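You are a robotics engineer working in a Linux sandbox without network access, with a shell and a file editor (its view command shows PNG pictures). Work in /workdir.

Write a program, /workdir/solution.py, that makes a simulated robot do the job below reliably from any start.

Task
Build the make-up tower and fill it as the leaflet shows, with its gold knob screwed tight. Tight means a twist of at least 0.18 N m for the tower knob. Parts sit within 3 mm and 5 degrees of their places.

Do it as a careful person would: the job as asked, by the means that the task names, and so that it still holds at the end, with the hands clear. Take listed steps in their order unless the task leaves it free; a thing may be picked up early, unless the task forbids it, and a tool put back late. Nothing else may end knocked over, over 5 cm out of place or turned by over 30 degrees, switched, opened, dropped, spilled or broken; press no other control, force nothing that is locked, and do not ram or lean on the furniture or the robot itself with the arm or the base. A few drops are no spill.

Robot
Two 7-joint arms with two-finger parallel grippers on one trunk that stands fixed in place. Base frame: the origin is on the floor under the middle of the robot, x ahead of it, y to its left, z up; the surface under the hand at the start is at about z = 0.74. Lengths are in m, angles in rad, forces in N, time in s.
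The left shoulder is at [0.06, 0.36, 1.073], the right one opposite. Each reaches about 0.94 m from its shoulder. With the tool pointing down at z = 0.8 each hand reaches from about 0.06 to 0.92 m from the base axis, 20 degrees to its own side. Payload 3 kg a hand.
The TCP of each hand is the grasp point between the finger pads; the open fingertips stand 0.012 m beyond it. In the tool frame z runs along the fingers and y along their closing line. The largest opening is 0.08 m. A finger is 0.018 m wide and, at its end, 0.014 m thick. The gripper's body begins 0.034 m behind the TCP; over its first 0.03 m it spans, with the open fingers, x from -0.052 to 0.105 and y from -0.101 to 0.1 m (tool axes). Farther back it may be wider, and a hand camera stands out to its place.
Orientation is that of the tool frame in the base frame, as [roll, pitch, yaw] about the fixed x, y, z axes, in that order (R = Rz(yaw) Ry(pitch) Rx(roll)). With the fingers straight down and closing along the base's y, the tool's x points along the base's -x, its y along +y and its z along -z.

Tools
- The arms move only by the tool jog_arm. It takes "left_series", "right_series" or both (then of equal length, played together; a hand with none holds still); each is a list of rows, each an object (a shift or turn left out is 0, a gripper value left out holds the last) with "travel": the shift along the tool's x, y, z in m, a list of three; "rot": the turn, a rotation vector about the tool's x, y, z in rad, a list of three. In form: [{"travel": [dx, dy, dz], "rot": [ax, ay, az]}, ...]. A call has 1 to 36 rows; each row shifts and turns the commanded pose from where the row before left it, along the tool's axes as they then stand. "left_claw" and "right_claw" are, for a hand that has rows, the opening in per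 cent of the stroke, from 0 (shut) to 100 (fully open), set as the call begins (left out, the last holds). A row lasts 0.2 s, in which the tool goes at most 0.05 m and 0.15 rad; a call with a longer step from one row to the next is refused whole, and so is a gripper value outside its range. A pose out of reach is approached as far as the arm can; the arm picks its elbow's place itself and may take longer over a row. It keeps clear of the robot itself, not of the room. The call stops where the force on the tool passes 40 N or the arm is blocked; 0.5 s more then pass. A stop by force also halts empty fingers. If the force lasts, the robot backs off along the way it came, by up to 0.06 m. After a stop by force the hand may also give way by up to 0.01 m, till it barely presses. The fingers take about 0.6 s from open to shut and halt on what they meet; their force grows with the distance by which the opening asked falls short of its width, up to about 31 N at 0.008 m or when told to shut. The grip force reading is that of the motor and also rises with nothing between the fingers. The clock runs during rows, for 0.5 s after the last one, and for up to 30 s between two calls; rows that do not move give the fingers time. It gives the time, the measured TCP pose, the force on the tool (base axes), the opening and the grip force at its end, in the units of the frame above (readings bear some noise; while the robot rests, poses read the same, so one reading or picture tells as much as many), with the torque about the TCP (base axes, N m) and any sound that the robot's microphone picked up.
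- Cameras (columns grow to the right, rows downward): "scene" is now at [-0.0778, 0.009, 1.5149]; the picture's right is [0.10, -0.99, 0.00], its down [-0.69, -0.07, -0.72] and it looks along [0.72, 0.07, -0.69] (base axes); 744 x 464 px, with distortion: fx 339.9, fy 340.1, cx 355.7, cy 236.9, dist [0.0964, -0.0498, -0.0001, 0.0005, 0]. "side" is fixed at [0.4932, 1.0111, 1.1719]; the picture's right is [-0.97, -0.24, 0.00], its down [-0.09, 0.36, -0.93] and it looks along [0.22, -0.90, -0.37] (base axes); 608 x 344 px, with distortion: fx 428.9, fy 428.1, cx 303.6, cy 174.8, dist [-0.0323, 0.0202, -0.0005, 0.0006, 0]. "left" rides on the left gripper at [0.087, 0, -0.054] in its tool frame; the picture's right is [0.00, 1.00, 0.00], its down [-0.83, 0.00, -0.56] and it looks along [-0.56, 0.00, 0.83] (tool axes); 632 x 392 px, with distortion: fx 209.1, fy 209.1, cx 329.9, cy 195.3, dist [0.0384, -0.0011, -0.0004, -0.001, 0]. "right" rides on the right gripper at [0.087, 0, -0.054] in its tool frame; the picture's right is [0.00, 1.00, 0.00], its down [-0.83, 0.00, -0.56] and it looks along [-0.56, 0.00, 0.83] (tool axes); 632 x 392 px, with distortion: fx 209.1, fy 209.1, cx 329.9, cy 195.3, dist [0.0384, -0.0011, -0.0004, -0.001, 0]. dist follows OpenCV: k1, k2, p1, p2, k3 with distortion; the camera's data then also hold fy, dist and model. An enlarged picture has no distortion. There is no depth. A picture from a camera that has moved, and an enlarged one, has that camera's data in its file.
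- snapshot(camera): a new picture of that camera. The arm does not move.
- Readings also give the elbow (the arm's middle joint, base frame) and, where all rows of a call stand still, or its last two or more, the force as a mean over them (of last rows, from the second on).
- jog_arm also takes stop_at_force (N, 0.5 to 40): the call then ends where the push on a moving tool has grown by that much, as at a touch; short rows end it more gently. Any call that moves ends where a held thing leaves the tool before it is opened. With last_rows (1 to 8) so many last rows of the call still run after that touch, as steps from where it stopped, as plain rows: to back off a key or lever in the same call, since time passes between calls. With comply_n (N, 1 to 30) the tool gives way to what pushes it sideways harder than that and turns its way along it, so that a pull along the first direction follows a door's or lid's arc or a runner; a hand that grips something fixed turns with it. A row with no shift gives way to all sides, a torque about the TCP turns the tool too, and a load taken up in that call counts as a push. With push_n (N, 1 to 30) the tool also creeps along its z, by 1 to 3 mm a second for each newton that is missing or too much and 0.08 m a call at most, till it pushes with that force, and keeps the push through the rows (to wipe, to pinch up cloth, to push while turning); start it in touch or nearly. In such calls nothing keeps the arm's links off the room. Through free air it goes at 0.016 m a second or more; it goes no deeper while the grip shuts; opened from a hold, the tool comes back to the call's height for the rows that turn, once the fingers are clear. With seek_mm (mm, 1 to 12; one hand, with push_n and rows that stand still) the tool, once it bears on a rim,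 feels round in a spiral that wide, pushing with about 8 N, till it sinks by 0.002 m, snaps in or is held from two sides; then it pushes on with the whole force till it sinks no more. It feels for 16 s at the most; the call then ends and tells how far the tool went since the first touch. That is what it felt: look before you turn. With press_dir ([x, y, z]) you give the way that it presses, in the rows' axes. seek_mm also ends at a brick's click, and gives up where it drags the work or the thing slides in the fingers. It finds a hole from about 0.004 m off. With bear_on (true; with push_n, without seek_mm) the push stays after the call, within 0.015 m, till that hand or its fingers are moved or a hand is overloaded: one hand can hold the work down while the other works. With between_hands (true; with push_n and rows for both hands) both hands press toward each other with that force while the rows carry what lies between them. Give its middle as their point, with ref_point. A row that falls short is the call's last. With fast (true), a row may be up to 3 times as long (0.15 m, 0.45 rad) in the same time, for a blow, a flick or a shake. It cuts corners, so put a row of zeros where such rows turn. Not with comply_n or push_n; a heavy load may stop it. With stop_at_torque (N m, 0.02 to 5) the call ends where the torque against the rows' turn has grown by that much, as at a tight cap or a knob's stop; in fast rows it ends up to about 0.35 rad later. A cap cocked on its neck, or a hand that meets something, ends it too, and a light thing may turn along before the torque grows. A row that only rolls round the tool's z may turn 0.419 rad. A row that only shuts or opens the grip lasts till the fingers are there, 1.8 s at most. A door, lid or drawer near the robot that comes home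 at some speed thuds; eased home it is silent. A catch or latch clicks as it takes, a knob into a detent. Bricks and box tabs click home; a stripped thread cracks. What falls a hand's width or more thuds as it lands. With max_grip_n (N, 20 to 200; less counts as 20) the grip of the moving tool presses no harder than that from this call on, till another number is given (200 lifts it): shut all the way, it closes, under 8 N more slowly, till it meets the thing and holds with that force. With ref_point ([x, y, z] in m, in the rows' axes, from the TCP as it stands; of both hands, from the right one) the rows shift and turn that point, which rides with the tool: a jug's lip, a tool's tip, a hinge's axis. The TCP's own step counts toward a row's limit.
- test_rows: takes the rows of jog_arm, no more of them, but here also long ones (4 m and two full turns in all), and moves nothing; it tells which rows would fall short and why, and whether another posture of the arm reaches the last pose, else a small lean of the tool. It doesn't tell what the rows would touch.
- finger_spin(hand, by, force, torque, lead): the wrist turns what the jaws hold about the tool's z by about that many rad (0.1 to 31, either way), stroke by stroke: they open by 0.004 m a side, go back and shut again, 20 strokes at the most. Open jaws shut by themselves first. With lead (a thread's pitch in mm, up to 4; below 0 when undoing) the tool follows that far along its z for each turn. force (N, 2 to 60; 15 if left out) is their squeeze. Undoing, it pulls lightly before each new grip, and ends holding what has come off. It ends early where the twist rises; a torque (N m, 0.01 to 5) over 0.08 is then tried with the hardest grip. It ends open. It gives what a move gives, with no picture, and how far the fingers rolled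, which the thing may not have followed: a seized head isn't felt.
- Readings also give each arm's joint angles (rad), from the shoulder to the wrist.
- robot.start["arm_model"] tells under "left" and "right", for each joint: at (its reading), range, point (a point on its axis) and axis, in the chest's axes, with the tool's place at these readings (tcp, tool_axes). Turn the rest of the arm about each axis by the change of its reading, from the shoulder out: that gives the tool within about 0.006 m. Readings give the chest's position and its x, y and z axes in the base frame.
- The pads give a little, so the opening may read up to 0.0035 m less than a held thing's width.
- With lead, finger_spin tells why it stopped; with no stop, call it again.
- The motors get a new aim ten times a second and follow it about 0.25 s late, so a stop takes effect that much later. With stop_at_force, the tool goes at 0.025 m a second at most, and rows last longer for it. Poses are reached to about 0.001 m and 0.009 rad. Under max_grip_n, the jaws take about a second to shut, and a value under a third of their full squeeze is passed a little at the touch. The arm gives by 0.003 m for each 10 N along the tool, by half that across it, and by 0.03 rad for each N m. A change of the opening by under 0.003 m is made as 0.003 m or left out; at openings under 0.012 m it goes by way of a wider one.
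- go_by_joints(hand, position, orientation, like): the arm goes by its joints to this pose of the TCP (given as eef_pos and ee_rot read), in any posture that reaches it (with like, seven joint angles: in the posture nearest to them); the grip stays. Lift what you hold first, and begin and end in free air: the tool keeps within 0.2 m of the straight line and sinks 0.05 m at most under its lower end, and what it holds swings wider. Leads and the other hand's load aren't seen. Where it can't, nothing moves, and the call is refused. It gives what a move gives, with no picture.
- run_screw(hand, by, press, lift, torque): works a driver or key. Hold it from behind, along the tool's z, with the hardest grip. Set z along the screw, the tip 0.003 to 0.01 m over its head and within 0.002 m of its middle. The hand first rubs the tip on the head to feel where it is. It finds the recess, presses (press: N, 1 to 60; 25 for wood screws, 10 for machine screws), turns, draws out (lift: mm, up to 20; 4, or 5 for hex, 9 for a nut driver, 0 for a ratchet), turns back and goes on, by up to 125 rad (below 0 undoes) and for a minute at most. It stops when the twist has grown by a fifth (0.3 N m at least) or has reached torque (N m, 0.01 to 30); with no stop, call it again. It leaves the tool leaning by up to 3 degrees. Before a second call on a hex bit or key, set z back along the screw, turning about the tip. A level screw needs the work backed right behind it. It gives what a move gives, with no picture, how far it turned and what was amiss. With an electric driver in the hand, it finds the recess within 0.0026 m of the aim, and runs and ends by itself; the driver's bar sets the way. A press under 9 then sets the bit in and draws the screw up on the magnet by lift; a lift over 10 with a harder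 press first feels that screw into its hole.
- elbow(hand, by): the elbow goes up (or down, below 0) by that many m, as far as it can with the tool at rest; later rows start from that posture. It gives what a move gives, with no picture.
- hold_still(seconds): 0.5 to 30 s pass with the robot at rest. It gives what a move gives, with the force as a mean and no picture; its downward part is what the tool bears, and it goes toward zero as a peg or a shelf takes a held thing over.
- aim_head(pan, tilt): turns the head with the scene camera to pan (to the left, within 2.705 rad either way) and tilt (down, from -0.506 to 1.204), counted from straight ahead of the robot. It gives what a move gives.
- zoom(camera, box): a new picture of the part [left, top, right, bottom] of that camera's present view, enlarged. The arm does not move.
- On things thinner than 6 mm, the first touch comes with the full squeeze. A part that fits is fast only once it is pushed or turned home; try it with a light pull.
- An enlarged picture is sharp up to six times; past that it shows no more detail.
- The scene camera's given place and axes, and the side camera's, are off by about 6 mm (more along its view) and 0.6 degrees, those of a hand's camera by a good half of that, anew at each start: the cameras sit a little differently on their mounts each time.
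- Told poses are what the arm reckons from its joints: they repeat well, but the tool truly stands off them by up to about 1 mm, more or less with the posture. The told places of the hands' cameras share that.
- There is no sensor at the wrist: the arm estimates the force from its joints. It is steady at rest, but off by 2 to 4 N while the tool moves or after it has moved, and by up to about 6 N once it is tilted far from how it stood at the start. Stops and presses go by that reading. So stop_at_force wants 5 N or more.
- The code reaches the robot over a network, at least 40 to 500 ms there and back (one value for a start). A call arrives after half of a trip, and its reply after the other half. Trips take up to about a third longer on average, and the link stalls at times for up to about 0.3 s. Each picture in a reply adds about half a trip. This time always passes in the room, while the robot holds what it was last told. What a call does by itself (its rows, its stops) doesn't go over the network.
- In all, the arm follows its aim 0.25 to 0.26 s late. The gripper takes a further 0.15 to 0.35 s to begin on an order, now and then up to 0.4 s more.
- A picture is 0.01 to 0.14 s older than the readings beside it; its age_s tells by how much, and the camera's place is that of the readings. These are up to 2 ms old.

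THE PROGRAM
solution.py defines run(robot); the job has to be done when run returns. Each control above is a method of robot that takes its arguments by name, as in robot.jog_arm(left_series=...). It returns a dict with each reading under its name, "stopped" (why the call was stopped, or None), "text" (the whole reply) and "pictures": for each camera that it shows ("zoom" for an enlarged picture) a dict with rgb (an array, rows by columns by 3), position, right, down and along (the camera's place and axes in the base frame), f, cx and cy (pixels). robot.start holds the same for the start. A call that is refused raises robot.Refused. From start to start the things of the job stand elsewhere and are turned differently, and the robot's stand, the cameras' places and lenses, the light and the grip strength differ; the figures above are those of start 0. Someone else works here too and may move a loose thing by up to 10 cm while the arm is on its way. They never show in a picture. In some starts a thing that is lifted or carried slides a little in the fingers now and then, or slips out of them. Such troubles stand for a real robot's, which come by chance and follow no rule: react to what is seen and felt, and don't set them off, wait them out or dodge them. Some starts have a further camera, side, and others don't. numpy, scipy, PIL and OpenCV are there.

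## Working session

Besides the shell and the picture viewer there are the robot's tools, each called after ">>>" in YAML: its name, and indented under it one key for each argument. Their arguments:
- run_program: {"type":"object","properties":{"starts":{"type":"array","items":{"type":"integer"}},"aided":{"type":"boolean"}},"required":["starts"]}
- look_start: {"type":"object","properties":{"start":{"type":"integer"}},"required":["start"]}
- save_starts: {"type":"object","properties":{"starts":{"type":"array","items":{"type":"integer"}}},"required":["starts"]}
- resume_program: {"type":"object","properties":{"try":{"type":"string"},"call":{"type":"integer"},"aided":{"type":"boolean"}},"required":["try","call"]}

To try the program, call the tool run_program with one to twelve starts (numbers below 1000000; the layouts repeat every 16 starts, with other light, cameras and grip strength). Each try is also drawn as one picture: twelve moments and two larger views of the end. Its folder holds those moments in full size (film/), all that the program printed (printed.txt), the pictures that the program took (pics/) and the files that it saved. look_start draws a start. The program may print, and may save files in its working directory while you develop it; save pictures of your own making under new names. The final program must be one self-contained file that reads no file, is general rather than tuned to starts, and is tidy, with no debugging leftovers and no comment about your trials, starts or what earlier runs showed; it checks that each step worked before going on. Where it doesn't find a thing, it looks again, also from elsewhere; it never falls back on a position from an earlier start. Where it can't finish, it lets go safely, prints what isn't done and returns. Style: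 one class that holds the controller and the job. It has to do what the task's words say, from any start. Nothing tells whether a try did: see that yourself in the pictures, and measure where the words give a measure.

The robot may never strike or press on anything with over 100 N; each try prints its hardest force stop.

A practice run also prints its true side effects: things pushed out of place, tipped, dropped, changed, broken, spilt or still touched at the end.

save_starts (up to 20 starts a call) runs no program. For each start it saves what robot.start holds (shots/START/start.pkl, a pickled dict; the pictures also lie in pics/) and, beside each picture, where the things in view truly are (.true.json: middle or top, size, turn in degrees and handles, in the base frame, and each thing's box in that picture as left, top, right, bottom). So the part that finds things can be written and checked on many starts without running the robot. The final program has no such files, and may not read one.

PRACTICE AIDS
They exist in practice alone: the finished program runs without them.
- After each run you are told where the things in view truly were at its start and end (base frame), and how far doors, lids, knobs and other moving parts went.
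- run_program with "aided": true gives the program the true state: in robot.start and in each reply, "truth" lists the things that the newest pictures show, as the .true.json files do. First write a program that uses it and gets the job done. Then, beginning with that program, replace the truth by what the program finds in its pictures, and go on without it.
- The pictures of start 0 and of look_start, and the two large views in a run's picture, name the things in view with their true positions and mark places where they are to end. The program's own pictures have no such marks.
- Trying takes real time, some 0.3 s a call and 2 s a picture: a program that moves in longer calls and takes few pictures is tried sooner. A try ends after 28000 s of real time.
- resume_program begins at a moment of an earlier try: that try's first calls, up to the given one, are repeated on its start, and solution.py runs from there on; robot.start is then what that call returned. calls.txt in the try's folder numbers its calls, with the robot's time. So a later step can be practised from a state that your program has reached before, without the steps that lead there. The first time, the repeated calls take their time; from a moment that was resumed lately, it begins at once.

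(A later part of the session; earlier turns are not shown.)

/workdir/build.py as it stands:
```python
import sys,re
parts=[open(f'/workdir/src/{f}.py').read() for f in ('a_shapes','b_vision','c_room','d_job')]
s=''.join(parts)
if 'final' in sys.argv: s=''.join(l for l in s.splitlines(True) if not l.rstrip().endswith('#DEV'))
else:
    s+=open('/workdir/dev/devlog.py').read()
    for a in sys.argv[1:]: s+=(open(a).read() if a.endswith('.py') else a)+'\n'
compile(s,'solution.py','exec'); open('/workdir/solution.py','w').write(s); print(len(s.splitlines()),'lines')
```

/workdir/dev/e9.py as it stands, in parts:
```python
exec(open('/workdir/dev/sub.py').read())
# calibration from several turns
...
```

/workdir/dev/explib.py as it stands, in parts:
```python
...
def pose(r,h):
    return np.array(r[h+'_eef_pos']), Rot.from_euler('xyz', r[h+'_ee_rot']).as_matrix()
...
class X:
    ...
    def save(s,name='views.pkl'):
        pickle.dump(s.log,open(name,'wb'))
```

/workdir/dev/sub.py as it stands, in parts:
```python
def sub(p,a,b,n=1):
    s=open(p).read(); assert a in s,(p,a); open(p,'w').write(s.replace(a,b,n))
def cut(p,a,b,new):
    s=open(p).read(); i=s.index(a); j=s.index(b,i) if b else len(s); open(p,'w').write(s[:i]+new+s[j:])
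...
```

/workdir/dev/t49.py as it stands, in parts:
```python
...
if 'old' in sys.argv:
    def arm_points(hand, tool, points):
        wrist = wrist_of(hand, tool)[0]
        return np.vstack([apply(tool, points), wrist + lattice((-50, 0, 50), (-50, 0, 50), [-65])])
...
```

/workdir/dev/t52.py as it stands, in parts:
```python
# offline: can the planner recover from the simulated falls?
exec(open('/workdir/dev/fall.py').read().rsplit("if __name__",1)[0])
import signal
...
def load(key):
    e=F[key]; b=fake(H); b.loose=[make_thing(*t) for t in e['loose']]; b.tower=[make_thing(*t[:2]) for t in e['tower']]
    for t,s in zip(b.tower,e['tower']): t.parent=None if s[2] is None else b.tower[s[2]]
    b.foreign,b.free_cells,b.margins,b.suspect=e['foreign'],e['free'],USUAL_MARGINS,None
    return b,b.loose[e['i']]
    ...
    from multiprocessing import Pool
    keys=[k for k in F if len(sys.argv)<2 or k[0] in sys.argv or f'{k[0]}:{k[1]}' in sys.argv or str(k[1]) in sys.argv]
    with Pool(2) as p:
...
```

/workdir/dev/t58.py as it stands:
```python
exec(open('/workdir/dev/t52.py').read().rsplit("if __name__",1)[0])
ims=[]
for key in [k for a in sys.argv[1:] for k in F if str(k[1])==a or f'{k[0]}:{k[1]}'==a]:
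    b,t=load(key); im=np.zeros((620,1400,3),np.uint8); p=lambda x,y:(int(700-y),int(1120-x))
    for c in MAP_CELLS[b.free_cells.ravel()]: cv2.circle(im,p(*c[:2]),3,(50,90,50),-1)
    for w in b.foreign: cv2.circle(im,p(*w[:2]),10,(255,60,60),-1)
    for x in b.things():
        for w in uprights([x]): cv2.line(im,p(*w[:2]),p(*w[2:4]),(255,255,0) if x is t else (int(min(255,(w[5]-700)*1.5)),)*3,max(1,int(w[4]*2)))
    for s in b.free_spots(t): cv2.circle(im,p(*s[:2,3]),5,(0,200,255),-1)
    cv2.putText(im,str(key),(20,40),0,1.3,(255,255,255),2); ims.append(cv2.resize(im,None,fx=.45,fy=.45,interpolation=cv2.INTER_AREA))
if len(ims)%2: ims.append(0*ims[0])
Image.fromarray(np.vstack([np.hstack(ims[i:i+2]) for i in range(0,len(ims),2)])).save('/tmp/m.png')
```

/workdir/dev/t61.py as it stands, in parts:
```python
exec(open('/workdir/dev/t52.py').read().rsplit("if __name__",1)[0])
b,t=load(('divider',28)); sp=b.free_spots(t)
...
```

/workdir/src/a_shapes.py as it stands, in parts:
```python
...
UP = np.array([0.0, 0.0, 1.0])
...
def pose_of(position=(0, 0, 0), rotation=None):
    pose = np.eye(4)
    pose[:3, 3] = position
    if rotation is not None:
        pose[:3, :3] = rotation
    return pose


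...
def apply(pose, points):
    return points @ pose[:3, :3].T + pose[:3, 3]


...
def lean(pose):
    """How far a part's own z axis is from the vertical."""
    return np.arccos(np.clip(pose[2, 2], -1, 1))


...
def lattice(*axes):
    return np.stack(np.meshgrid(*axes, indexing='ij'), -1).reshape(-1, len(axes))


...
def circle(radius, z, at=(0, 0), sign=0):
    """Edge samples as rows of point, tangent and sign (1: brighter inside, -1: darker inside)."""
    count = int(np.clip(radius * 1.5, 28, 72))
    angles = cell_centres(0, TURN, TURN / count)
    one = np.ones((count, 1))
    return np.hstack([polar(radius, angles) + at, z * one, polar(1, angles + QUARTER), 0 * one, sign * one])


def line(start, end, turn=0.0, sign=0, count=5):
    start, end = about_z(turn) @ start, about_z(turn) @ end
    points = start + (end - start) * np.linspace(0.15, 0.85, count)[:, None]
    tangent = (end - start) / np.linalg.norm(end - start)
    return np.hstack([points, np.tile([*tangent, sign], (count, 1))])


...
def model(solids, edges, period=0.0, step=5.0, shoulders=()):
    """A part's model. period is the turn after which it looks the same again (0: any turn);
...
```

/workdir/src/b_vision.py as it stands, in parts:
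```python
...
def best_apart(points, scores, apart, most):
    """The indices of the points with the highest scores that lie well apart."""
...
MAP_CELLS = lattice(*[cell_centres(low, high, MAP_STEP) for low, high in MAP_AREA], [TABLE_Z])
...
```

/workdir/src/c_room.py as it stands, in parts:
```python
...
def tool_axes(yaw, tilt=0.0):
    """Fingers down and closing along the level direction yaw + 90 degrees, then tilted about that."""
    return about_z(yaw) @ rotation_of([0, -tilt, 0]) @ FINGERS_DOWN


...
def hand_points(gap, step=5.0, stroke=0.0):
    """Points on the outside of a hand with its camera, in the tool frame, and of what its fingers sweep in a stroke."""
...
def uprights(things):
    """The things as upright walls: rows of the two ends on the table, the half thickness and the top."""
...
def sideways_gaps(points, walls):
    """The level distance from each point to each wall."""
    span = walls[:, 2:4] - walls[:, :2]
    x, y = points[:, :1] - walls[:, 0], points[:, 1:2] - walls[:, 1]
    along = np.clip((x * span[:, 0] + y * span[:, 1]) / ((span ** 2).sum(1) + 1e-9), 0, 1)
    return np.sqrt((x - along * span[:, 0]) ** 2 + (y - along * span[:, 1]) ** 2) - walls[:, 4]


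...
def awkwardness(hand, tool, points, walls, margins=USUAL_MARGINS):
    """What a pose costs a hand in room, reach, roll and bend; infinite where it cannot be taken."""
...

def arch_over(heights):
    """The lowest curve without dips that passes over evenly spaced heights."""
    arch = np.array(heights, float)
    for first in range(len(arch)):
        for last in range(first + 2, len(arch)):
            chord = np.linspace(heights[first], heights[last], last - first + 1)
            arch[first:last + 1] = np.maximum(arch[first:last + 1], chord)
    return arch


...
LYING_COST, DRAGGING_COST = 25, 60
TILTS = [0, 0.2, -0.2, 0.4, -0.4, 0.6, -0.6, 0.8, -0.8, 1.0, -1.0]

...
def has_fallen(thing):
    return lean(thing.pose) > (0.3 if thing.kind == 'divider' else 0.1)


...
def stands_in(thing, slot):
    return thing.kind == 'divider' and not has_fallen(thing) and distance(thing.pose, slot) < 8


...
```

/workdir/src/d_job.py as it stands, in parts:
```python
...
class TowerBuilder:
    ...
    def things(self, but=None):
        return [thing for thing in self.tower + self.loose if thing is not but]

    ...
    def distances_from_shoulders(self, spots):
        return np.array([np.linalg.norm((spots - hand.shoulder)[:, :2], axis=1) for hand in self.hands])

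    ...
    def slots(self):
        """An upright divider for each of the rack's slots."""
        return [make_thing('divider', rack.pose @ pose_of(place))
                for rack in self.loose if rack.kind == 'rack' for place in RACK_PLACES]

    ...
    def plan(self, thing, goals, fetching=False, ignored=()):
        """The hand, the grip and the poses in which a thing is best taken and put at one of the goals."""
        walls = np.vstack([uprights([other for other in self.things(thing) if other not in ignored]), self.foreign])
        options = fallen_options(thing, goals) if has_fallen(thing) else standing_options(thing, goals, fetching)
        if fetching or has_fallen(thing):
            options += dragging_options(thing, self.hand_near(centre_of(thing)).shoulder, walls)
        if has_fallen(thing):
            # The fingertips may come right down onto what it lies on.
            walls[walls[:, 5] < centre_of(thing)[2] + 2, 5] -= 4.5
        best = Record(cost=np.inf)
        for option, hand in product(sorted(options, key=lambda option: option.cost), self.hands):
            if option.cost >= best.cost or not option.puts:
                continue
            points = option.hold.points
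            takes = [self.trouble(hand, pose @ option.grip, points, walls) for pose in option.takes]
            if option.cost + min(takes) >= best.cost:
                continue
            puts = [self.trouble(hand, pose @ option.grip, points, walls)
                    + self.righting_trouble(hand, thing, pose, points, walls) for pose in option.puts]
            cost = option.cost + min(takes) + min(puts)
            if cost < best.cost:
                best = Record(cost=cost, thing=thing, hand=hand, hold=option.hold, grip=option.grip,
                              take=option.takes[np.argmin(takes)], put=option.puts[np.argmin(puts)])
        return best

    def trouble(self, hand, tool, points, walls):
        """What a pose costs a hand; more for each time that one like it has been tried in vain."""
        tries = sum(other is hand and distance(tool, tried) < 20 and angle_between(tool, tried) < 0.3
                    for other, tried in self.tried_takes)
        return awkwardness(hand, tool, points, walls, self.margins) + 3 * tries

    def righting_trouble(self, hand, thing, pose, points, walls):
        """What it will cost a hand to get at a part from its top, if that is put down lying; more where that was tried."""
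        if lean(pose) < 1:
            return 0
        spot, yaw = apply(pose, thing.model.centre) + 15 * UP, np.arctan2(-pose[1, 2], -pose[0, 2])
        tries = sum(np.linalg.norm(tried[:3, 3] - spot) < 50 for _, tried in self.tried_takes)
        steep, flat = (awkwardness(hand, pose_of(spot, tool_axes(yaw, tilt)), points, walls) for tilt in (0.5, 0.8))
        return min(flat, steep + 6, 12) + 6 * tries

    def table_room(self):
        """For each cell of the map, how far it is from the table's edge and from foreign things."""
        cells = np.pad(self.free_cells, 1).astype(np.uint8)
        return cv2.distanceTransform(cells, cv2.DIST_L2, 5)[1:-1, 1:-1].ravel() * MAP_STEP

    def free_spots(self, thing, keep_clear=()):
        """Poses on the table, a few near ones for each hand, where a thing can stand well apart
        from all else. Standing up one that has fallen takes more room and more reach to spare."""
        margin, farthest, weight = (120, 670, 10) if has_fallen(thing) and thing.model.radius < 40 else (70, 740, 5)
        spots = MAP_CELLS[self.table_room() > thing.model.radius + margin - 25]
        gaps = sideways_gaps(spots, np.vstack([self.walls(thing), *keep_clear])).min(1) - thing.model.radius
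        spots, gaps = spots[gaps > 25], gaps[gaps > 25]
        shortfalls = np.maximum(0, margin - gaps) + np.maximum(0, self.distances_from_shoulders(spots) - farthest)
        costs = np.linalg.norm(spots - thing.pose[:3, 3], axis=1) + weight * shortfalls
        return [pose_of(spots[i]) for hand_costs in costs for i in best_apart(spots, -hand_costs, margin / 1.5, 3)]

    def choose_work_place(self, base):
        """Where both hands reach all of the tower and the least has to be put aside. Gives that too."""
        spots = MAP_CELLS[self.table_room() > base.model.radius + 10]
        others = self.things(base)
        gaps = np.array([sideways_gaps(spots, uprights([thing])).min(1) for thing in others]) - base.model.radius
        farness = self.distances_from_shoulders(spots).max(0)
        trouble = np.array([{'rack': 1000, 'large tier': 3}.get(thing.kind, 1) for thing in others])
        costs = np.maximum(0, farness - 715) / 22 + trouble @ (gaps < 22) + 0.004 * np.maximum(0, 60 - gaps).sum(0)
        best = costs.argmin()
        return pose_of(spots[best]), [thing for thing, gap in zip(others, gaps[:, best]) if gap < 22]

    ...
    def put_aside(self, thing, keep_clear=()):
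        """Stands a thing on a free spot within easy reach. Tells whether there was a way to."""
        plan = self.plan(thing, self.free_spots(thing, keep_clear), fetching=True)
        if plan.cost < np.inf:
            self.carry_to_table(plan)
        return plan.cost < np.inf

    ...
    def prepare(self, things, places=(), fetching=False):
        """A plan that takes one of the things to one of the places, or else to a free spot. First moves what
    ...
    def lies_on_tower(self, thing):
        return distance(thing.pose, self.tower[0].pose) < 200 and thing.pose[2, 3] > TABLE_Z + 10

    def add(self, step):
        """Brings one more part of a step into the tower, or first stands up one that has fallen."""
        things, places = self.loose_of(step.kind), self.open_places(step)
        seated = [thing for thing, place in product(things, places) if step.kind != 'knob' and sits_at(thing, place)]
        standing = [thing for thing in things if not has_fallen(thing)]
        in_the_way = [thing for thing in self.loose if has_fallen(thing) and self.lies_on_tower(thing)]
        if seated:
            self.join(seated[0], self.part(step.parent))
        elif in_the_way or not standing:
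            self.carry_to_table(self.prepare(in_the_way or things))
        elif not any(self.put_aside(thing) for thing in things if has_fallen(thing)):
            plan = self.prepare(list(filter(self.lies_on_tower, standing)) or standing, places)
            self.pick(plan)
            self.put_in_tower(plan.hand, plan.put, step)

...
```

View /tmp/m.png

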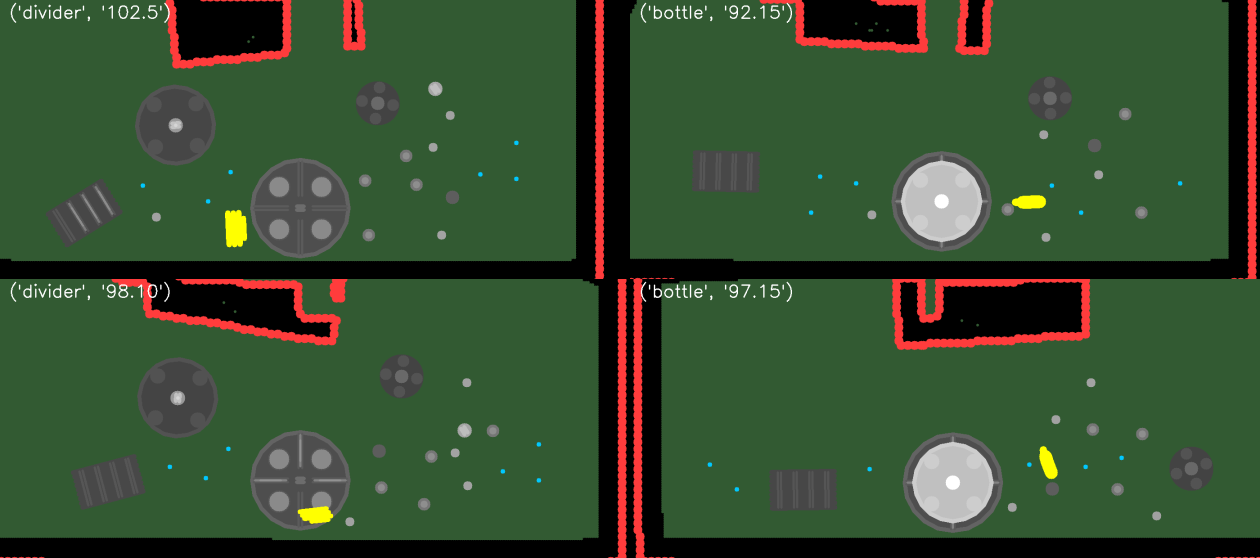

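```bash
cd /workdir && export OMP_NUM_THREADS=1 OPENBLAS_NUM_THREADS=1 && cat dev/sub.py && grep -n "def best_apart" -A14 src/b_vision.py && python - <<'E'
exec(open('dev/sub.py').read())
cut(D,"    def free_spots(self","    def choose_work_place",'''    def free_spots(self, thing, keep_clear=()):
        """Poses on the table, a few near ones for each hand, where a thing can stand well apart from
        all else. Standing up one that has fallen takes more room, and a lane for the hand to come in flat."""
        righting, walls = has_fallen(thing) and thing.model.radius < 40, self.walls(thing)
        margin, chosen = 110 if righting else 70, []
        spots = MAP_CELLS[self.table_room() > thing.model.radius + margin - 25]
        gaps = sideways_gaps(spots, np.vstack([walls, *keep_clear])).min(1) - thing.model.radius
        spots, gaps = spots[gaps > 25], gaps[gaps > 25]
        shortfalls = np.maximum(0, margin - gaps) + np.maximum(0, self.distances_from_shoulders(spots) - 740)
        for hand, costs in zip(self.hands, np.linalg.norm(spots - thing.pose[:3, 3], axis=1) + 5 * shortfalls):
            near = best_apart(spots, -costs, 45, 30 if righting else 3)
            chosen += sorted(near, key=lambda i: costs[i] / 80 + righting * lane_trouble(hand, spots[i], walls))[:3]
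        return [pose_of(spot) for spot in spots[chosen]]

''')
sub(C,'''def arch_over(heights):''','''def lane_trouble(hand, spot, walls):
    """What it costs a hand to come in flat to a spot on the table, with its camera above it and below it."""
    x, y, _ = spot - hand.shoulder
    yaws = np.arctan2(y, x) + np.linspace(-0.8, 0.8, 5)
    return sum(min(15, *[awkwardness(hand, pose_of(spot + UP * height, tool_axes(yaw + turn, tilt)), BARE_HAND, walls)
                         for yaw in yaws]) for height, turn, tilt in ((25, np.pi, -1.05), (30, 0, 0.55)))


def arch_over(heights):''')
sub(C,'''def arm_points(hand''','''BARE_HAND = hand_points(50, 10)


def arm_points(hand''')
sub(D,'''        in_the_way = [thing for thing in self.loose if has_fallen(thing) and self.lies_on_tower(thing)]
''','''        unsteady = list(filter(self.stands_unsteadily, standing))
        in_the_way = [thing for thing in self.loose if has_fallen(thing) and self.lies_on_tower(thing)]
''')
sub(D,'''        elif not any(self.put_aside(thing) for thing in things if has_fallen(thing)):
            plan = self.prepare(list(filter(self.lies_on_tower, standing)) or standing, places)''','''        elif unsteady or not any(self.put_aside(thing) for thing in things if has_fallen(thing)):
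            plan = self.prepare(unsteady or standing, places)''')
sub(D,'''    def add(self, step):''','''    def stands_unsteadily(self, thing):
        """Whether a part stands astray on the tower, or is a divider that stands on its edge outside the rack."""
        racked = any(stands_in(thing, slot.pose) for slot in self.slots())
        return self.lies_on_tower(thing) or thing.kind == 'divider' and not racked

    def add(self, step):''')
E
python build.py && timeout 500 python dev/t52.py 102.4 102.5 102.6 102.8 102.9 102.10 102.11 92.15 98.10 97.15 | cut -c1-200
```

```text
def sub(p,a,b,n=1):
    s=open(p).read(); assert a in s,(p,a); open(p,'w').write(s.replace(a,b,n))
def cut(p,a,b,new):
    s=open(p).read(); i=s.index(a); j=s.index(b,i) if b else len(s); open(p,'w').write(s[:i]+new+s[j:])
A,B,C,D=[f'/workdir/src/{f}.py' for f in ('a_shapes','b_vision','c_room','d_job')]
375:def best_apart(points, scores, apart, most):
376-    """The indices of the points with the highest scores that lie well apart."""
377-    scores, best = np.array(scores, float), []
378-    while len(best) < most and np.isfinite(scores).any():
379-        best.append(scores.argmax())
380-        scores[np.linalg.norm(points - points[best[-1]], axis=1) < apart] = -np.inf
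381-    return best
382-
383-
384-SEARCH_AREA = ((500, 1030), (-720, 780))
385-
386-
387-def likely_places(shape, stances, views, masks, most):
388-    """Poses where a standing part may be, the likeliest first. stances are its poses at the origin."""
389-    step = 8.0 if shape.radius > 60 else 4.0
2364 lines
('divider', '102.4') ok 1 [601. 407. 742.] r379 1.57 div*> div*> div* 8s
('divider', '102.5') ok 1 [612. 176. 742.] r150 1.57 div*> div*> div* 20s
('divider', '102.8') ok 1 [652. 459. 759.] r427 1.57 div*> div*> div* 13s
('divider', '102.6') ok 1 [635. 211. 742.] r180 1.57 div*> div*> div* 26s
('divider', '102.9') ok 1 [679. 464. 759.] r432 1.26 div*> div* 1s
('divider', '102.11') ok 1 [702. 414. 742.] r384 1.57 div*> div*> div* 5s
('divider', '102.10') ok 1 [641. 284. 742.] r252 1.57 div*> div*> div* 9s
('divider', '98.10') ok 1 [595.  -3. 780.] r85 2.19 div*> div*> div* 4s
('bottle', '92.15') ok 1 [ 671. -186.  753.] r193 1.57 bot*> bot*> bot* 5s
('bottle', '97.15') ok 1 [ 713. -228.  753.] r215 1.57 bot*> bot*> bot*> bot* 62s
```

```bash
cd /workdir && export OMP_NUM_THREADS=1 OPENBLAS_NUM_THREADS=1 && python - <<'E'
exec(open('dev/sub.py').read())
sub(D,'''            chosen += sorted(near, key=lambda i: costs[i] / 80 + righting * lane_trouble(hand, spots[i], walls))[:3]
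''','''            if righting:
                near.sort(key=lambda i: costs[i] / 80 + lane_trouble(hand, spots[i], walls))
            chosen += near[:3]
''')
E
python build.py && (python dev/t52.py > /tmp/t52_d.txt 2>&1; FALLS=falls python dev/t52.py > /tmp/t52_e.txt 2>&1; echo done)
```

```text
2366 lines
Still running in the background as job /tmp/bash_jobs.1000/be0c1a790744 (pid 9008).
```

```bash
cd /workdir && cat src/a_shapes.py | sed -n 1,60p; cat dev/dg.py; cat dev/undef.py | head -30
```

```text
"""Builds the make-up tower of the leaflet and fills it.

Every part has a model made of drums and slabs. The hand cameras find the parts by matching the
models' colours and then fit their edges; the same models tell where a hand has room. Lengths are
in mm throughout and are turned into metres only at the robot's controls.
"""
from itertools import product
from types import SimpleNamespace

import cv2
import numpy as np
from scipy.spatial import ConvexHull, cKDTree
from scipy.spatial.transform import Rotation

QUARTER = np.pi / 2
TURN = 2 * np.pi
UP = np.array([0.0, 0.0, 1.0])
TABLE_Z = 740.0


class Record(SimpleNamespace):
    """A bundle of named values that equals only itself."""
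    __eq__, __ne__, __hash__ = object.__eq__, object.__ne__, object.__hash__


# ------------------------------------------------------------------ poses (4 x 4 matrices)

def pose_of(position=(0, 0, 0), rotation=None):
    pose = np.eye(4)
    pose[:3, 3] = position
    if rotation is not None:
        pose[:3, :3] = rotation
    return pose


def rotation_of(vector):
    return cv2.Rodrigues(np.asarray(vector, float))[0]


def vector_of(rotation):
    return Rotation.from_matrix(rotation).as_rotvec()


def about_z(angle):
    return rotation_of([0, 0, angle])


def shifted(pose, by):
    return pose_of(pose[:3, 3] + by, pose[:3, :3])


def inverse(pose):
    return np.linalg.inv(pose)


def apply(pose, points):
    return points @ pose[:3, :3].T + pose[:3, 3]


def distance(pose, other):
import sys,glob,re
W=int(sys.argv[2]) if len(sys.argv)>2 else 0
for d in sorted(glob.glob(f'/workdir/runs/{sys.argv[1]}*')):
    L=open(d+'/log.txt').read().splitlines(); out=[]; last=None
    for i,l in enumerate(L):
        c=l[1:].split()[0] if l.startswith('[') else ''
        if ' PICK ' in l:
            m=re.search(r'PICK (\w+)( tier)? (\w).*leans (\S+) (\S+) tools (\S+) (\S+)',l); a,b,t,u=map(float,m.groups()[3:])
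            out.append(f' {m[1][:3]}{m[3].upper()}'+'DRAG'*('DRAG' in l)+(f'{{{a:.1f}>{b:.1f},{t:.1f}>{u:.1f}}}' if a>.1 else f'~{t:.1f}' if t>.05 else ''))
        elif ' PRESS ' in l:
            z=float(re.search(r'PRESS [a-z ]+\[([^\]]*)\]',l)[1].split()[2]); out.append(f'({z:.1f})' if abs(z)>1.2 else '.')
        elif 'NOTE unwound' in l: out.append(f' <UNWOUND@{c}>')
        elif 'SLID' in l: out.append(f'<SLID@{c}>')
        elif 'SETBACK' in l:
            s=l[l.index('SETBACK')+8:][:50]
            out.append(f'\n  !{c} {s}' if s!=last else f' !{c}'); last=s
        elif 'NOTE fallen' in l: m=re.search(r'fallen ([a-z ]+) \[.*-> \[(.*?)\] axis \[(.*?)\] col (\S+) sup (\S+)',l); out.append(f' [F{c} {m[1][:3]} '+','.join(f'{float(x):.0f}' for x in m[2].split())+f' z{float(m[3].split()[2]):.1f} {m[4]}/{m[5]}]')
        elif 'NOTE DROP' in l: out.append(' DROP@'+','.join(f'{float(x):.0f}' for x in re.search(r'DROP [a-z ]+\[(.*?)\]',l)[1].split()))
        elif 'NOTE twists' in l: out.append(' tw'+re.sub(' +',' ',re.search(r'twists (\[.*?\])',l)[1]))
        elif 'NOTE inspect' in l: out.append(' min '+min(l.split()[4:],key=lambda s:int(s[3:])))
        elif '] spin' in l: out.append(' sp'+re.search(r'rolled: (\d+)',l)[1])
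    print(d.split('/')[-1][4:],''.join(out))
import symtable,builtins,sys
src=open('/workdir/solution.py').read(); top=symtable.symtable(src,'s','exec')
defined={s.get_name() for s in top.get_symbols() if s.is_assigned() or s.is_imported() or s.is_namespace()}
def walk(t):
    for s in t.get_symbols():
        if s.is_global() and s.is_referenced() and s.get_name() not in defined and not hasattr(builtins,s.get_name()): print('UNDEF',t.get_name(),s.get_name())
        if t.get_type()=='function' and s.is_local() and not s.is_referenced() and not s.is_free() and s.get_name()[0] not in '_.' and not any(s.get_name() in [x.get_name() for x in c.get_symbols()] for c in t.get_children()): print('UNUSED',t.get_name(),s.get_name())
    for c in t.get_children(): walk(c)
walk(top)
```

```bash
cd /workdir; wc -l /tmp/t52_d.txt /tmp/t52_e.txt; grep -v " ok " /tmp/t52_d.txt | cut -c1-200; awk '{n=gsub(/>/,">"); if (n>3) print}' /tmp/t52_d.txt | cut -c1-200
```

```text
  362 /tmp/t52_d.txt
  362 total
('pot', '101.3') FAIL 1 [944. -23. 761.] r282 1.55 there is no way to take the pot to i 18s
('divider', '104.5') FAIL 1 [659.  96. 766.] r79 1.60 div*> div*> div*> div*> div*> div*> div*> div*> div*> div*> SLOW 200s
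('small tier', '96.19') FAIL 2 [ 628. -178.  764.] r237 3.14 there is no way to take the small ti 2s
('small tier', '96.20') FAIL 1 [ 663. -254.  764.] r312 3.14 there is no way to take the small ti 2s
('lipstick', '98.25') OFF 1 [536. -93. 750.] r185 1.57 
('small tier', '99.19') FAIL 1 [ 707. -160.  764.] r157 3.13 there is no way to take the small ti 2s
('small tier', '99.20') FAIL 1 [ 840. -123.  764.] r204 3.14 there is no way to take the small ti 4s
('lipstick', '100.26') ok 1 [821. -62. 750.] r189 1.57 lip*>DRAG lip*>DRAG lip*> lip*> lip* 15s
('divider', '104.5') FAIL 1 [659.  96. 766.] r79 1.60 div*> div*> div*> div*> div*> div*> div*> div*> div*> div*> SLOW 200s
('divider', '105.6') ok 1 [599. 153. 742.] r163 1.57 div*> div*> div*> div*> div*> div*> div* 114s
('divider', '105.7') ok 1 [645. 290. 742.] r284 1.57 div*> div*> div*> div*> div*> div*> div*> div* 122s
('divider', '105.9') ok 1 [595.  98. 759.] r119 2.46 div*> div*> div*> div*> div*> div*> div*> div*> div* 124s
('divider', '91.9') ok 1 [723.  19. 763.] r60 1.57 pot>! pot>! div*>! pot*! pot* div*> div* 43s
('divider', '91.7') ok 1 [649. 107. 766.] r86 1.59 div*> div*> div*> div*> div*> div*> div* 65s
('small tier', '91.19') ok 2 [ 732. -163.  759.] r198 0.26 sma*> sma* lip> lip*> lip*> lip* 12s
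('small tier', '91.20') ok 2 [ 717. -166.  761.] r196 0.30 sma*> sma* lip> lip*> lip*> lip* 12s
('pot', '92.1') ok 2 [546. 119. 761.] r169 1.55 pot*> pot* lip> lip> lip*> lip*> lip* 12swc: /tmp/t52_e.txt: No such file or directory
```

```bash
cd /workdir && export OMP_NUM_THREADS=1 OPENBLAS_NUM_THREADS=1 && (V=1 timeout 400 python dev/t52.py 105.6 | cut -c1-220) ; python dev/t58.py 105.6 104.5 91.7 105.9
```

```text
div*> left x 20 70 34.3 take [607. 132. 742.] [-0.36  0.93  0.  ] put [756. 147. 742.] [-0.38  0.92  0.  ] toolz [ 0. -0. -1.]
div*> left x 20 70 34.4 take [756. 147. 742.] [-0.38  0.92  0.  ] put [708. 171. 742.] [ 0.  1. -0.] toolz [ 0. -0. -1.]
div*> left x 20 70 34.4 take [708. 171. 742.] [0. 1. 0.] put [668. 196. 742.] [ 0.  1. -0.] toolz [-0. -0. -1.]
div*> left x 20 70 40.4 take [668. 196. 742.] [0. 1. 0.] put [668. 196. 742.] [ 0.  1. -0.] toolz [-0. -0. -1.]
div*> right z 22.7 45.4 41.6 take [668. 196. 742.] [0. 1. 0.] put [ 796. -528.  742.] [-0.38  0.92 -0.  ] toolz [ 0.39  0.   -0.92]
div*> right x 32 70 15.9 take [ 796. -528.  742.] [-0.38  0.92  0.  ] put [668. 218. 740.] [0. 0. 1.] toolz [ 0.18 -0.44 -0.88]
div* left y 24 4 2.8 take [668. 218. 740.] [0. 0. 1.] put [672.  73. 752.] [0. 0. 1.] toolz [ 0.  0. -1.]
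('divider', '105.6') ok 1 [599. 153. 742.] r163 1.57 div*> div*> div*> div*> div*> div*> div* 166s
```

View /tmp/m.png

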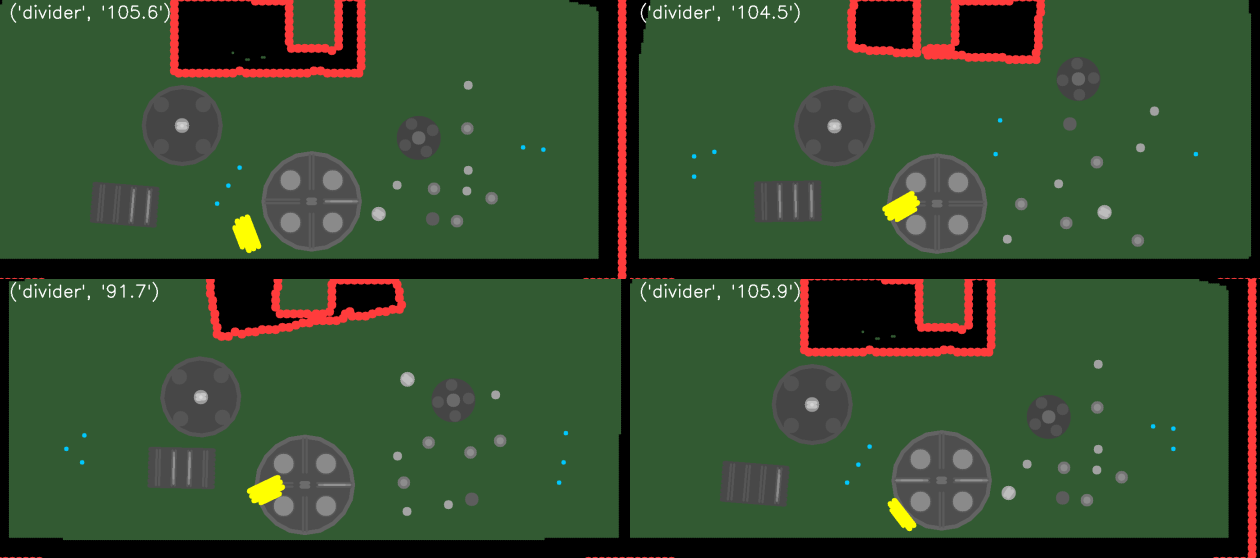

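```bash
cd /workdir && export OMP_NUM_THREADS=1 OPENBLAS_NUM_THREADS=1 && grep -n "divider" src/a_shapes.py | head; grep -n "def righting_trouble" -A10 bak/src_044/c_room.py; cat > dev/t62.py <<'E'
exec(open('/workdir/dev/t52.py').read().rsplit("if __name__",1)[0])
ims=[]
for key in [k for a in sys.argv[1:] for k in F if str(k[1])==a or f'{k[0]}:{k[1]}'==a]:
    b,t=load(key); im=np.zeros((620,1400,3),np.uint8); p=lambda x,y:(int(700-y),int(1120-x)); walls=b.walls(t)
    for c in MAP_CELLS[b.free_cells.ravel()]: cv2.circle(im,p(*c[:2]),3,(30,50,30),-1)
    for w in b.foreign: cv2.circle(im,p(*w[:2]),10,(255,60,60),-1)
    for x in b.things():
        for w in uprights([x]): cv2.line(im,p(*w[:2]),p(*w[2:4]),(255,255,0) if x is t else (int(min(255,(w[5]-700)*1.5)),)*3,max(1,int(w[4]*2)))
    for s in lattice(np.arange(560,960,25.),np.arange(-690,700,25.),[740]):
        for h in b.hands:
            x,y,_=s-h.shoulder; yaws=np.arctan2(y,x)+np.linspace(-.8,.8,5)
            f=min(awkwardness(h,pose_of(s+UP*25,tool_axes(yaw+np.pi,-1.05)),BARE_HAND,walls) for yaw in yaws)
            g=min(awkwardness(h,pose_of(s+UP*15,tool_axes(yaw,.5)),BARE_HAND,walls) for yaw in yaws)
            if f<99: cv2.circle(im,p(*s[:2]),9,(0,255,0) if h.side>0 else (255,0,255),2)
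            if g<99: cv2.circle(im,p(*s[:2]),3,(0,200,255),-1)
    cv2.putText(im,str(key),(20,40),0,1.3,(255,255,255),2); ims.append(cv2.resize(im,None,fx=.5,fy=.5,interpolation=cv2.INTER_AREA))
if len(ims)%2: ims.append(0*ims[0])
Image.fromarray(np.vstack([np.hstack(ims[i:i+2]) for i in range(0,len(ims),2)])).save('/tmp/m.png')
E
python dev/t62.py 105.6 104.5 91.7 97.15
```

```text
232:# How a divider can stand in a slot: upright, or tipped to either side.
249:    'divider': model(
310:    """The model of the rack with dividers in these of its places."""
311:    dividers = [(MODELS['divider'], pose_of(place)) for place in places]
312:    return assembly([(MODELS['rack'], np.eye(4)), *dividers], TURN if len(places) % len(RACK_PLACES) else np.pi)
423:def righting_trouble(hand, shape, pose, points, walls):
424-    """What it will cost a hand to get at a part from its top, if that is put down lying."""
425-    if lean(pose) < 1:
426-        return 0
427-    tool = pose_of(apply(pose, shape.centre) + 15 * UP, tool_axes(np.arctan2(-pose[1, 2], -pose[0, 2]), 0.5))
428-    return min(10, awkwardness(hand, tool, points, walls))
429-
430-
431-def pinches(thing):
432-    """The grips, each with a cost, that pinch a lying part, however askew or near its end."""
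433-    shape = thing.model
```

View /tmp/m.png

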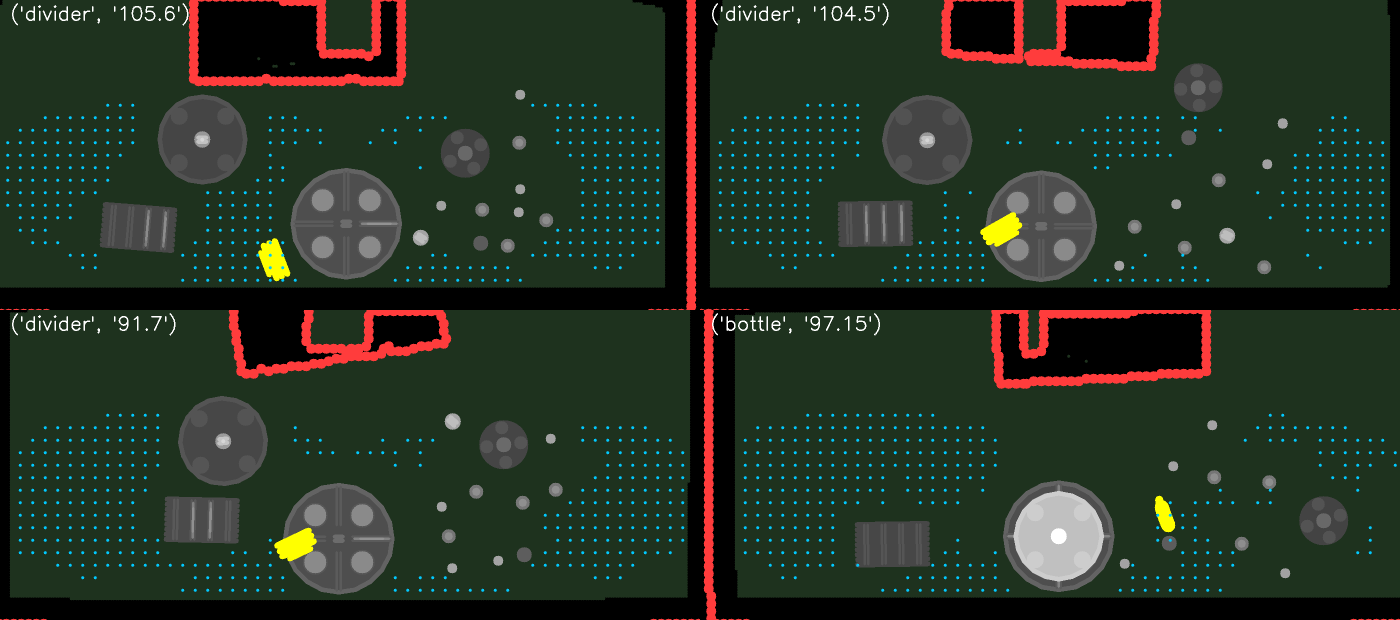

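```bash
cd /workdir && export OMP_NUM_THREADS=1 OPENBLAS_NUM_THREADS=1 && sed -n 249,254p src/a_shapes.py; sed -i 's/s+UP\*25/s+UP*35/' dev/t62.py && python dev/t62.py 105.6 104.5 91.7 97.15; cat /tmp/bash_jobs.1000/be0c1a790744/rc; wc -l /tmp/t52_e.txt
```

```text
    'divider': model(
        [slab((-35, 35), (-1.95, 1.95), (0, 35), 'pink'), slab((-23.2, 23.2), (-1.95, 1.95), (35, 45.4), 'pink')],
        [rows for y in (-1.95, 1.95) for rows in (
            line((-30, y, 45.4), (30, y, 45.4), count=12), line((-40, y, 0), (40, y, 0), count=12),
            line((-35, y, -4), (-35, y, 39), count=9), line((35, y, -4), (35, y, 39), count=9),
            rounded_corner(-1, y), rounded_corner(1, y))] + [line((x, -1.5, 0), (x, 1.5, 0)) for x in (-35, 35)],
15 /tmp/t52_e.txtcat: /tmp/bash_jobs.1000/be0c1a790744/rc: No such file or directory
```

View /tmp/m.png

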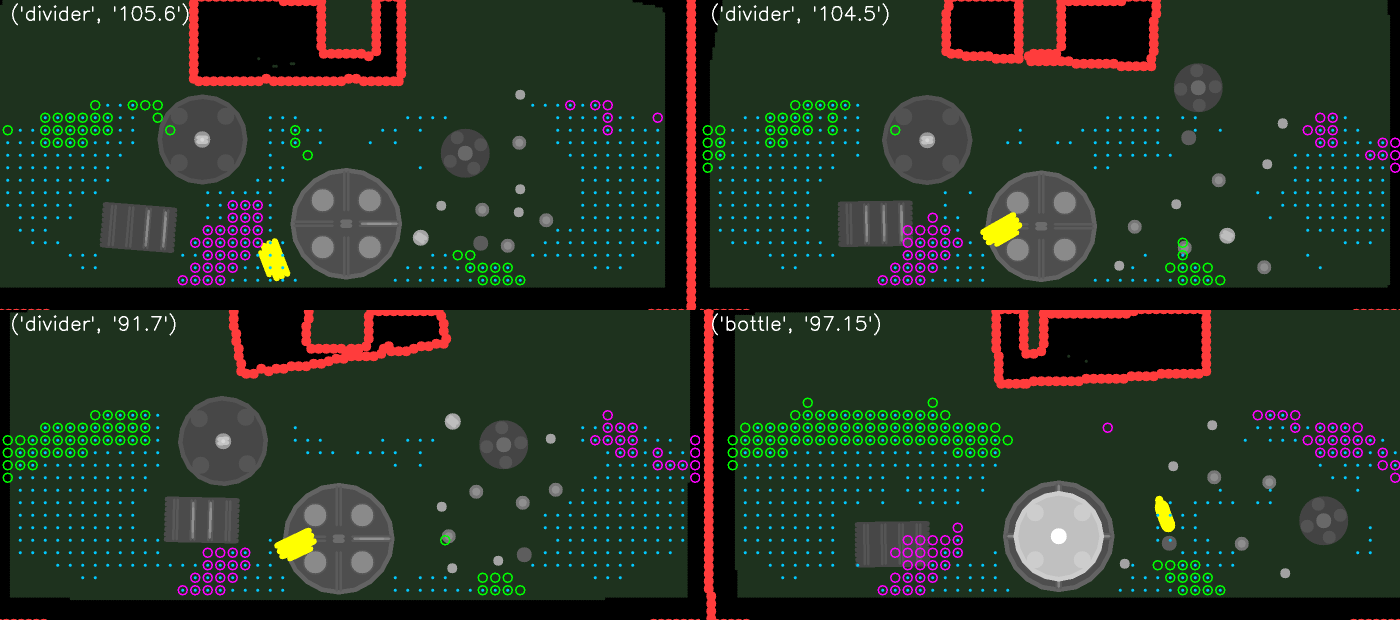

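```bash
cd /workdir && kill -- -$(cat /tmp/bash_jobs.1000/be0c1a790744/pid); export OMP_NUM_THREADS=1 OPENBLAS_NUM_THREADS=1 && python - <<'E'
exec(open('dev/sub.py').read())
cut(D,"    def free_spots(self","    def choose_work_place",'''    def free_spots(self, thing, keep_clear=()):
        """Poses on the table, a few near ones for each hand, where a thing can stand well apart from
        all else. Standing up one that has fallen takes more room, and lanes for the tilted hand."""
        righting, walls = has_fallen(thing) and thing.model.radius < 40, self.walls(thing)
        margin, chosen = 110 if righting else 70, []
        spots = MAP_CELLS[self.table_room() > thing.model.radius + margin - 25]
        gaps = sideways_gaps(spots, np.vstack([walls, *keep_clear])).min(1) - thing.model.radius
        spots, gaps = spots[gaps > 25], gaps[gaps > 25]
        shortfalls = np.maximum(0, margin - gaps) + np.maximum(0, self.distances_from_shoulders(spots) - 740)
        for hand, costs in zip(self.hands, np.linalg.norm(spots - thing.pose[:3, 3], axis=1) + 5 * shortfalls):
            near = best_apart(spots, -costs, 40, 200 if righting else 3)
            chosen += near[:1 if righting else 3]
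            for lane in RIGHTING_LANES if righting else ():
                chosen += islice((i for i in near if has_lane(hand, spots[i], *lane, walls)), 2)
        return [pose_of(spot) for spot in spots[sorted(set(chosen))]]

''')
cut(C,'def lane_trouble','def arch_over','''def has_lane(hand, spot, height, tilt, walls):
    """Whether a hand can come in over a spot on the table with this tilt, its fingers pointing away from the robot."""
    x, y, _ = spot - hand.shoulder
    yaws = np.arctan2(y, x) + np.pi * (tilt < 0) + np.linspace(-0.8, 0.8, 5)
    return any(awkwardness(hand, pose_of(spot + UP * height, tool_axes(yaw, tilt)), OPEN_HAND, walls) < 9 for yaw in yaws)


''')
sub(C,'BARE_HAND = hand_points(50, 10)','OPEN_HAND = hand_points(70, 10)')
sub(C,'''TILTS = [0, 0.2''','''# The heights and tilts with which a hand takes a lying part from its top, and then stands it up.
RIGHTING_LANES = [(16, 0.5), (33, -1.07)]
TILTS = [0, 0.2''')
sub(A,'from itertools import product','from itertools import islice, product')
cut(D,"    def righting_trouble(self","    def table_room",'''    def righting_trouble(self, hand, thing, pose, walls):
        """What it will cost a hand to get at a part from its top, if that is put down lying; more where that was tried."""
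        if lean(pose) < 1:
            return 0
        height, tilt = RIGHTING_LANES[0]
        spot, yaw = apply(pose, thing.model.centre) + height * UP, np.arctan2(-pose[1, 2], -pose[0, 2])
        tries = sum(np.linalg.norm(tried[:3, 3] - spot) < 50 for _, tried in self.tried_takes)
        return min(awkwardness(hand, pose_of(spot, tool_axes(yaw, tilt)), OPEN_HAND, walls), 15) + 6 * tries

''')
sub(D,'''            puts = [self.trouble(hand, pose @ option.grip, points, walls)
                    + self.righting_trouble(hand, thing, pose, points, walls) for pose in option.puts]
''','''            puts = [self.trouble(hand, pose @ option.grip, points, walls) for pose in option.puts]
            puts = [cost + self.righting_trouble(hand, thing, pose, walls) if cost < best.cost else cost
                    for cost, pose in zip(puts, option.puts)]
''')
E
python build.py && timeout 570 python dev/t52.py 102.5 102.6 102.8 92.15 98.10 97.15 105.6 105.7 105.9 104.5 91.7 91.9 | cut -c1-200
```

```text
2368 lines
('divider', '102.6') ok 1 [635. 211. 742.] r180 1.57 div*> div*> div* 3s
('divider', '102.5') ok 1 [612. 176. 742.] r150 1.57 div*> div*> div* 4s
('divider', '104.5') ok 1 [659.  96. 766.] r79 1.60 div*> div*> div* 4s
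('divider', '102.8') ok 1 [652. 459. 759.] r427 1.57 div*> div*> div* 5s
('divider', '105.6') ok 1 [599. 153. 742.] r163 1.57 div*> div* 1s
('divider', '105.7') ok 1 [645. 290. 742.] r284 1.57 div*> div*> div* 3s
('divider', '105.9') ok 1 [595.  98. 759.] r119 2.46 div*> div*> div* 3s
('bottle', '97.15') ok 1 [ 713. -228.  753.] r215 1.57 bot*> bot* 2s
('divider', '98.10') ok 1 [595.  -3. 780.] r85 2.19 div*> div*> div* 2s
('divider', '91.7') ok 1 [649. 107. 766.] r86 1.59 div*> div*> div* 3s
('bottle', '92.15') ok 1 [ 671. -186.  753.] r193 1.57 bot*> bot*> bot*> bot* 5s
('divider', '91.9') ok 1 [723.  19. 763.] r60 1.57 pot>! pot>! div*>! pot*! pot* div*> div* 35s
```

```bash
cd /workdir && export OMP_NUM_THREADS=1 OPENBLAS_NUM_THREADS=1 && python dev/t52.py > /tmp/t52_d.txt 2>&1; FALLS=falls python dev/t52.py > /tmp/t52_e.txt 2>&1; for f in d e; do wc -l /tmp/t52_$f.txt; grep -v " ok " /tmp/t52_$f.txt | cut -c1-200; awk '{n=gsub(/>/,">"); if (n>3) print}' /tmp/t52_$f.txt | cut -c1-200; done
```

```text
Still running in the background as job /tmp/bash_jobs.1000/b2e816807fed (pid 9519).
```

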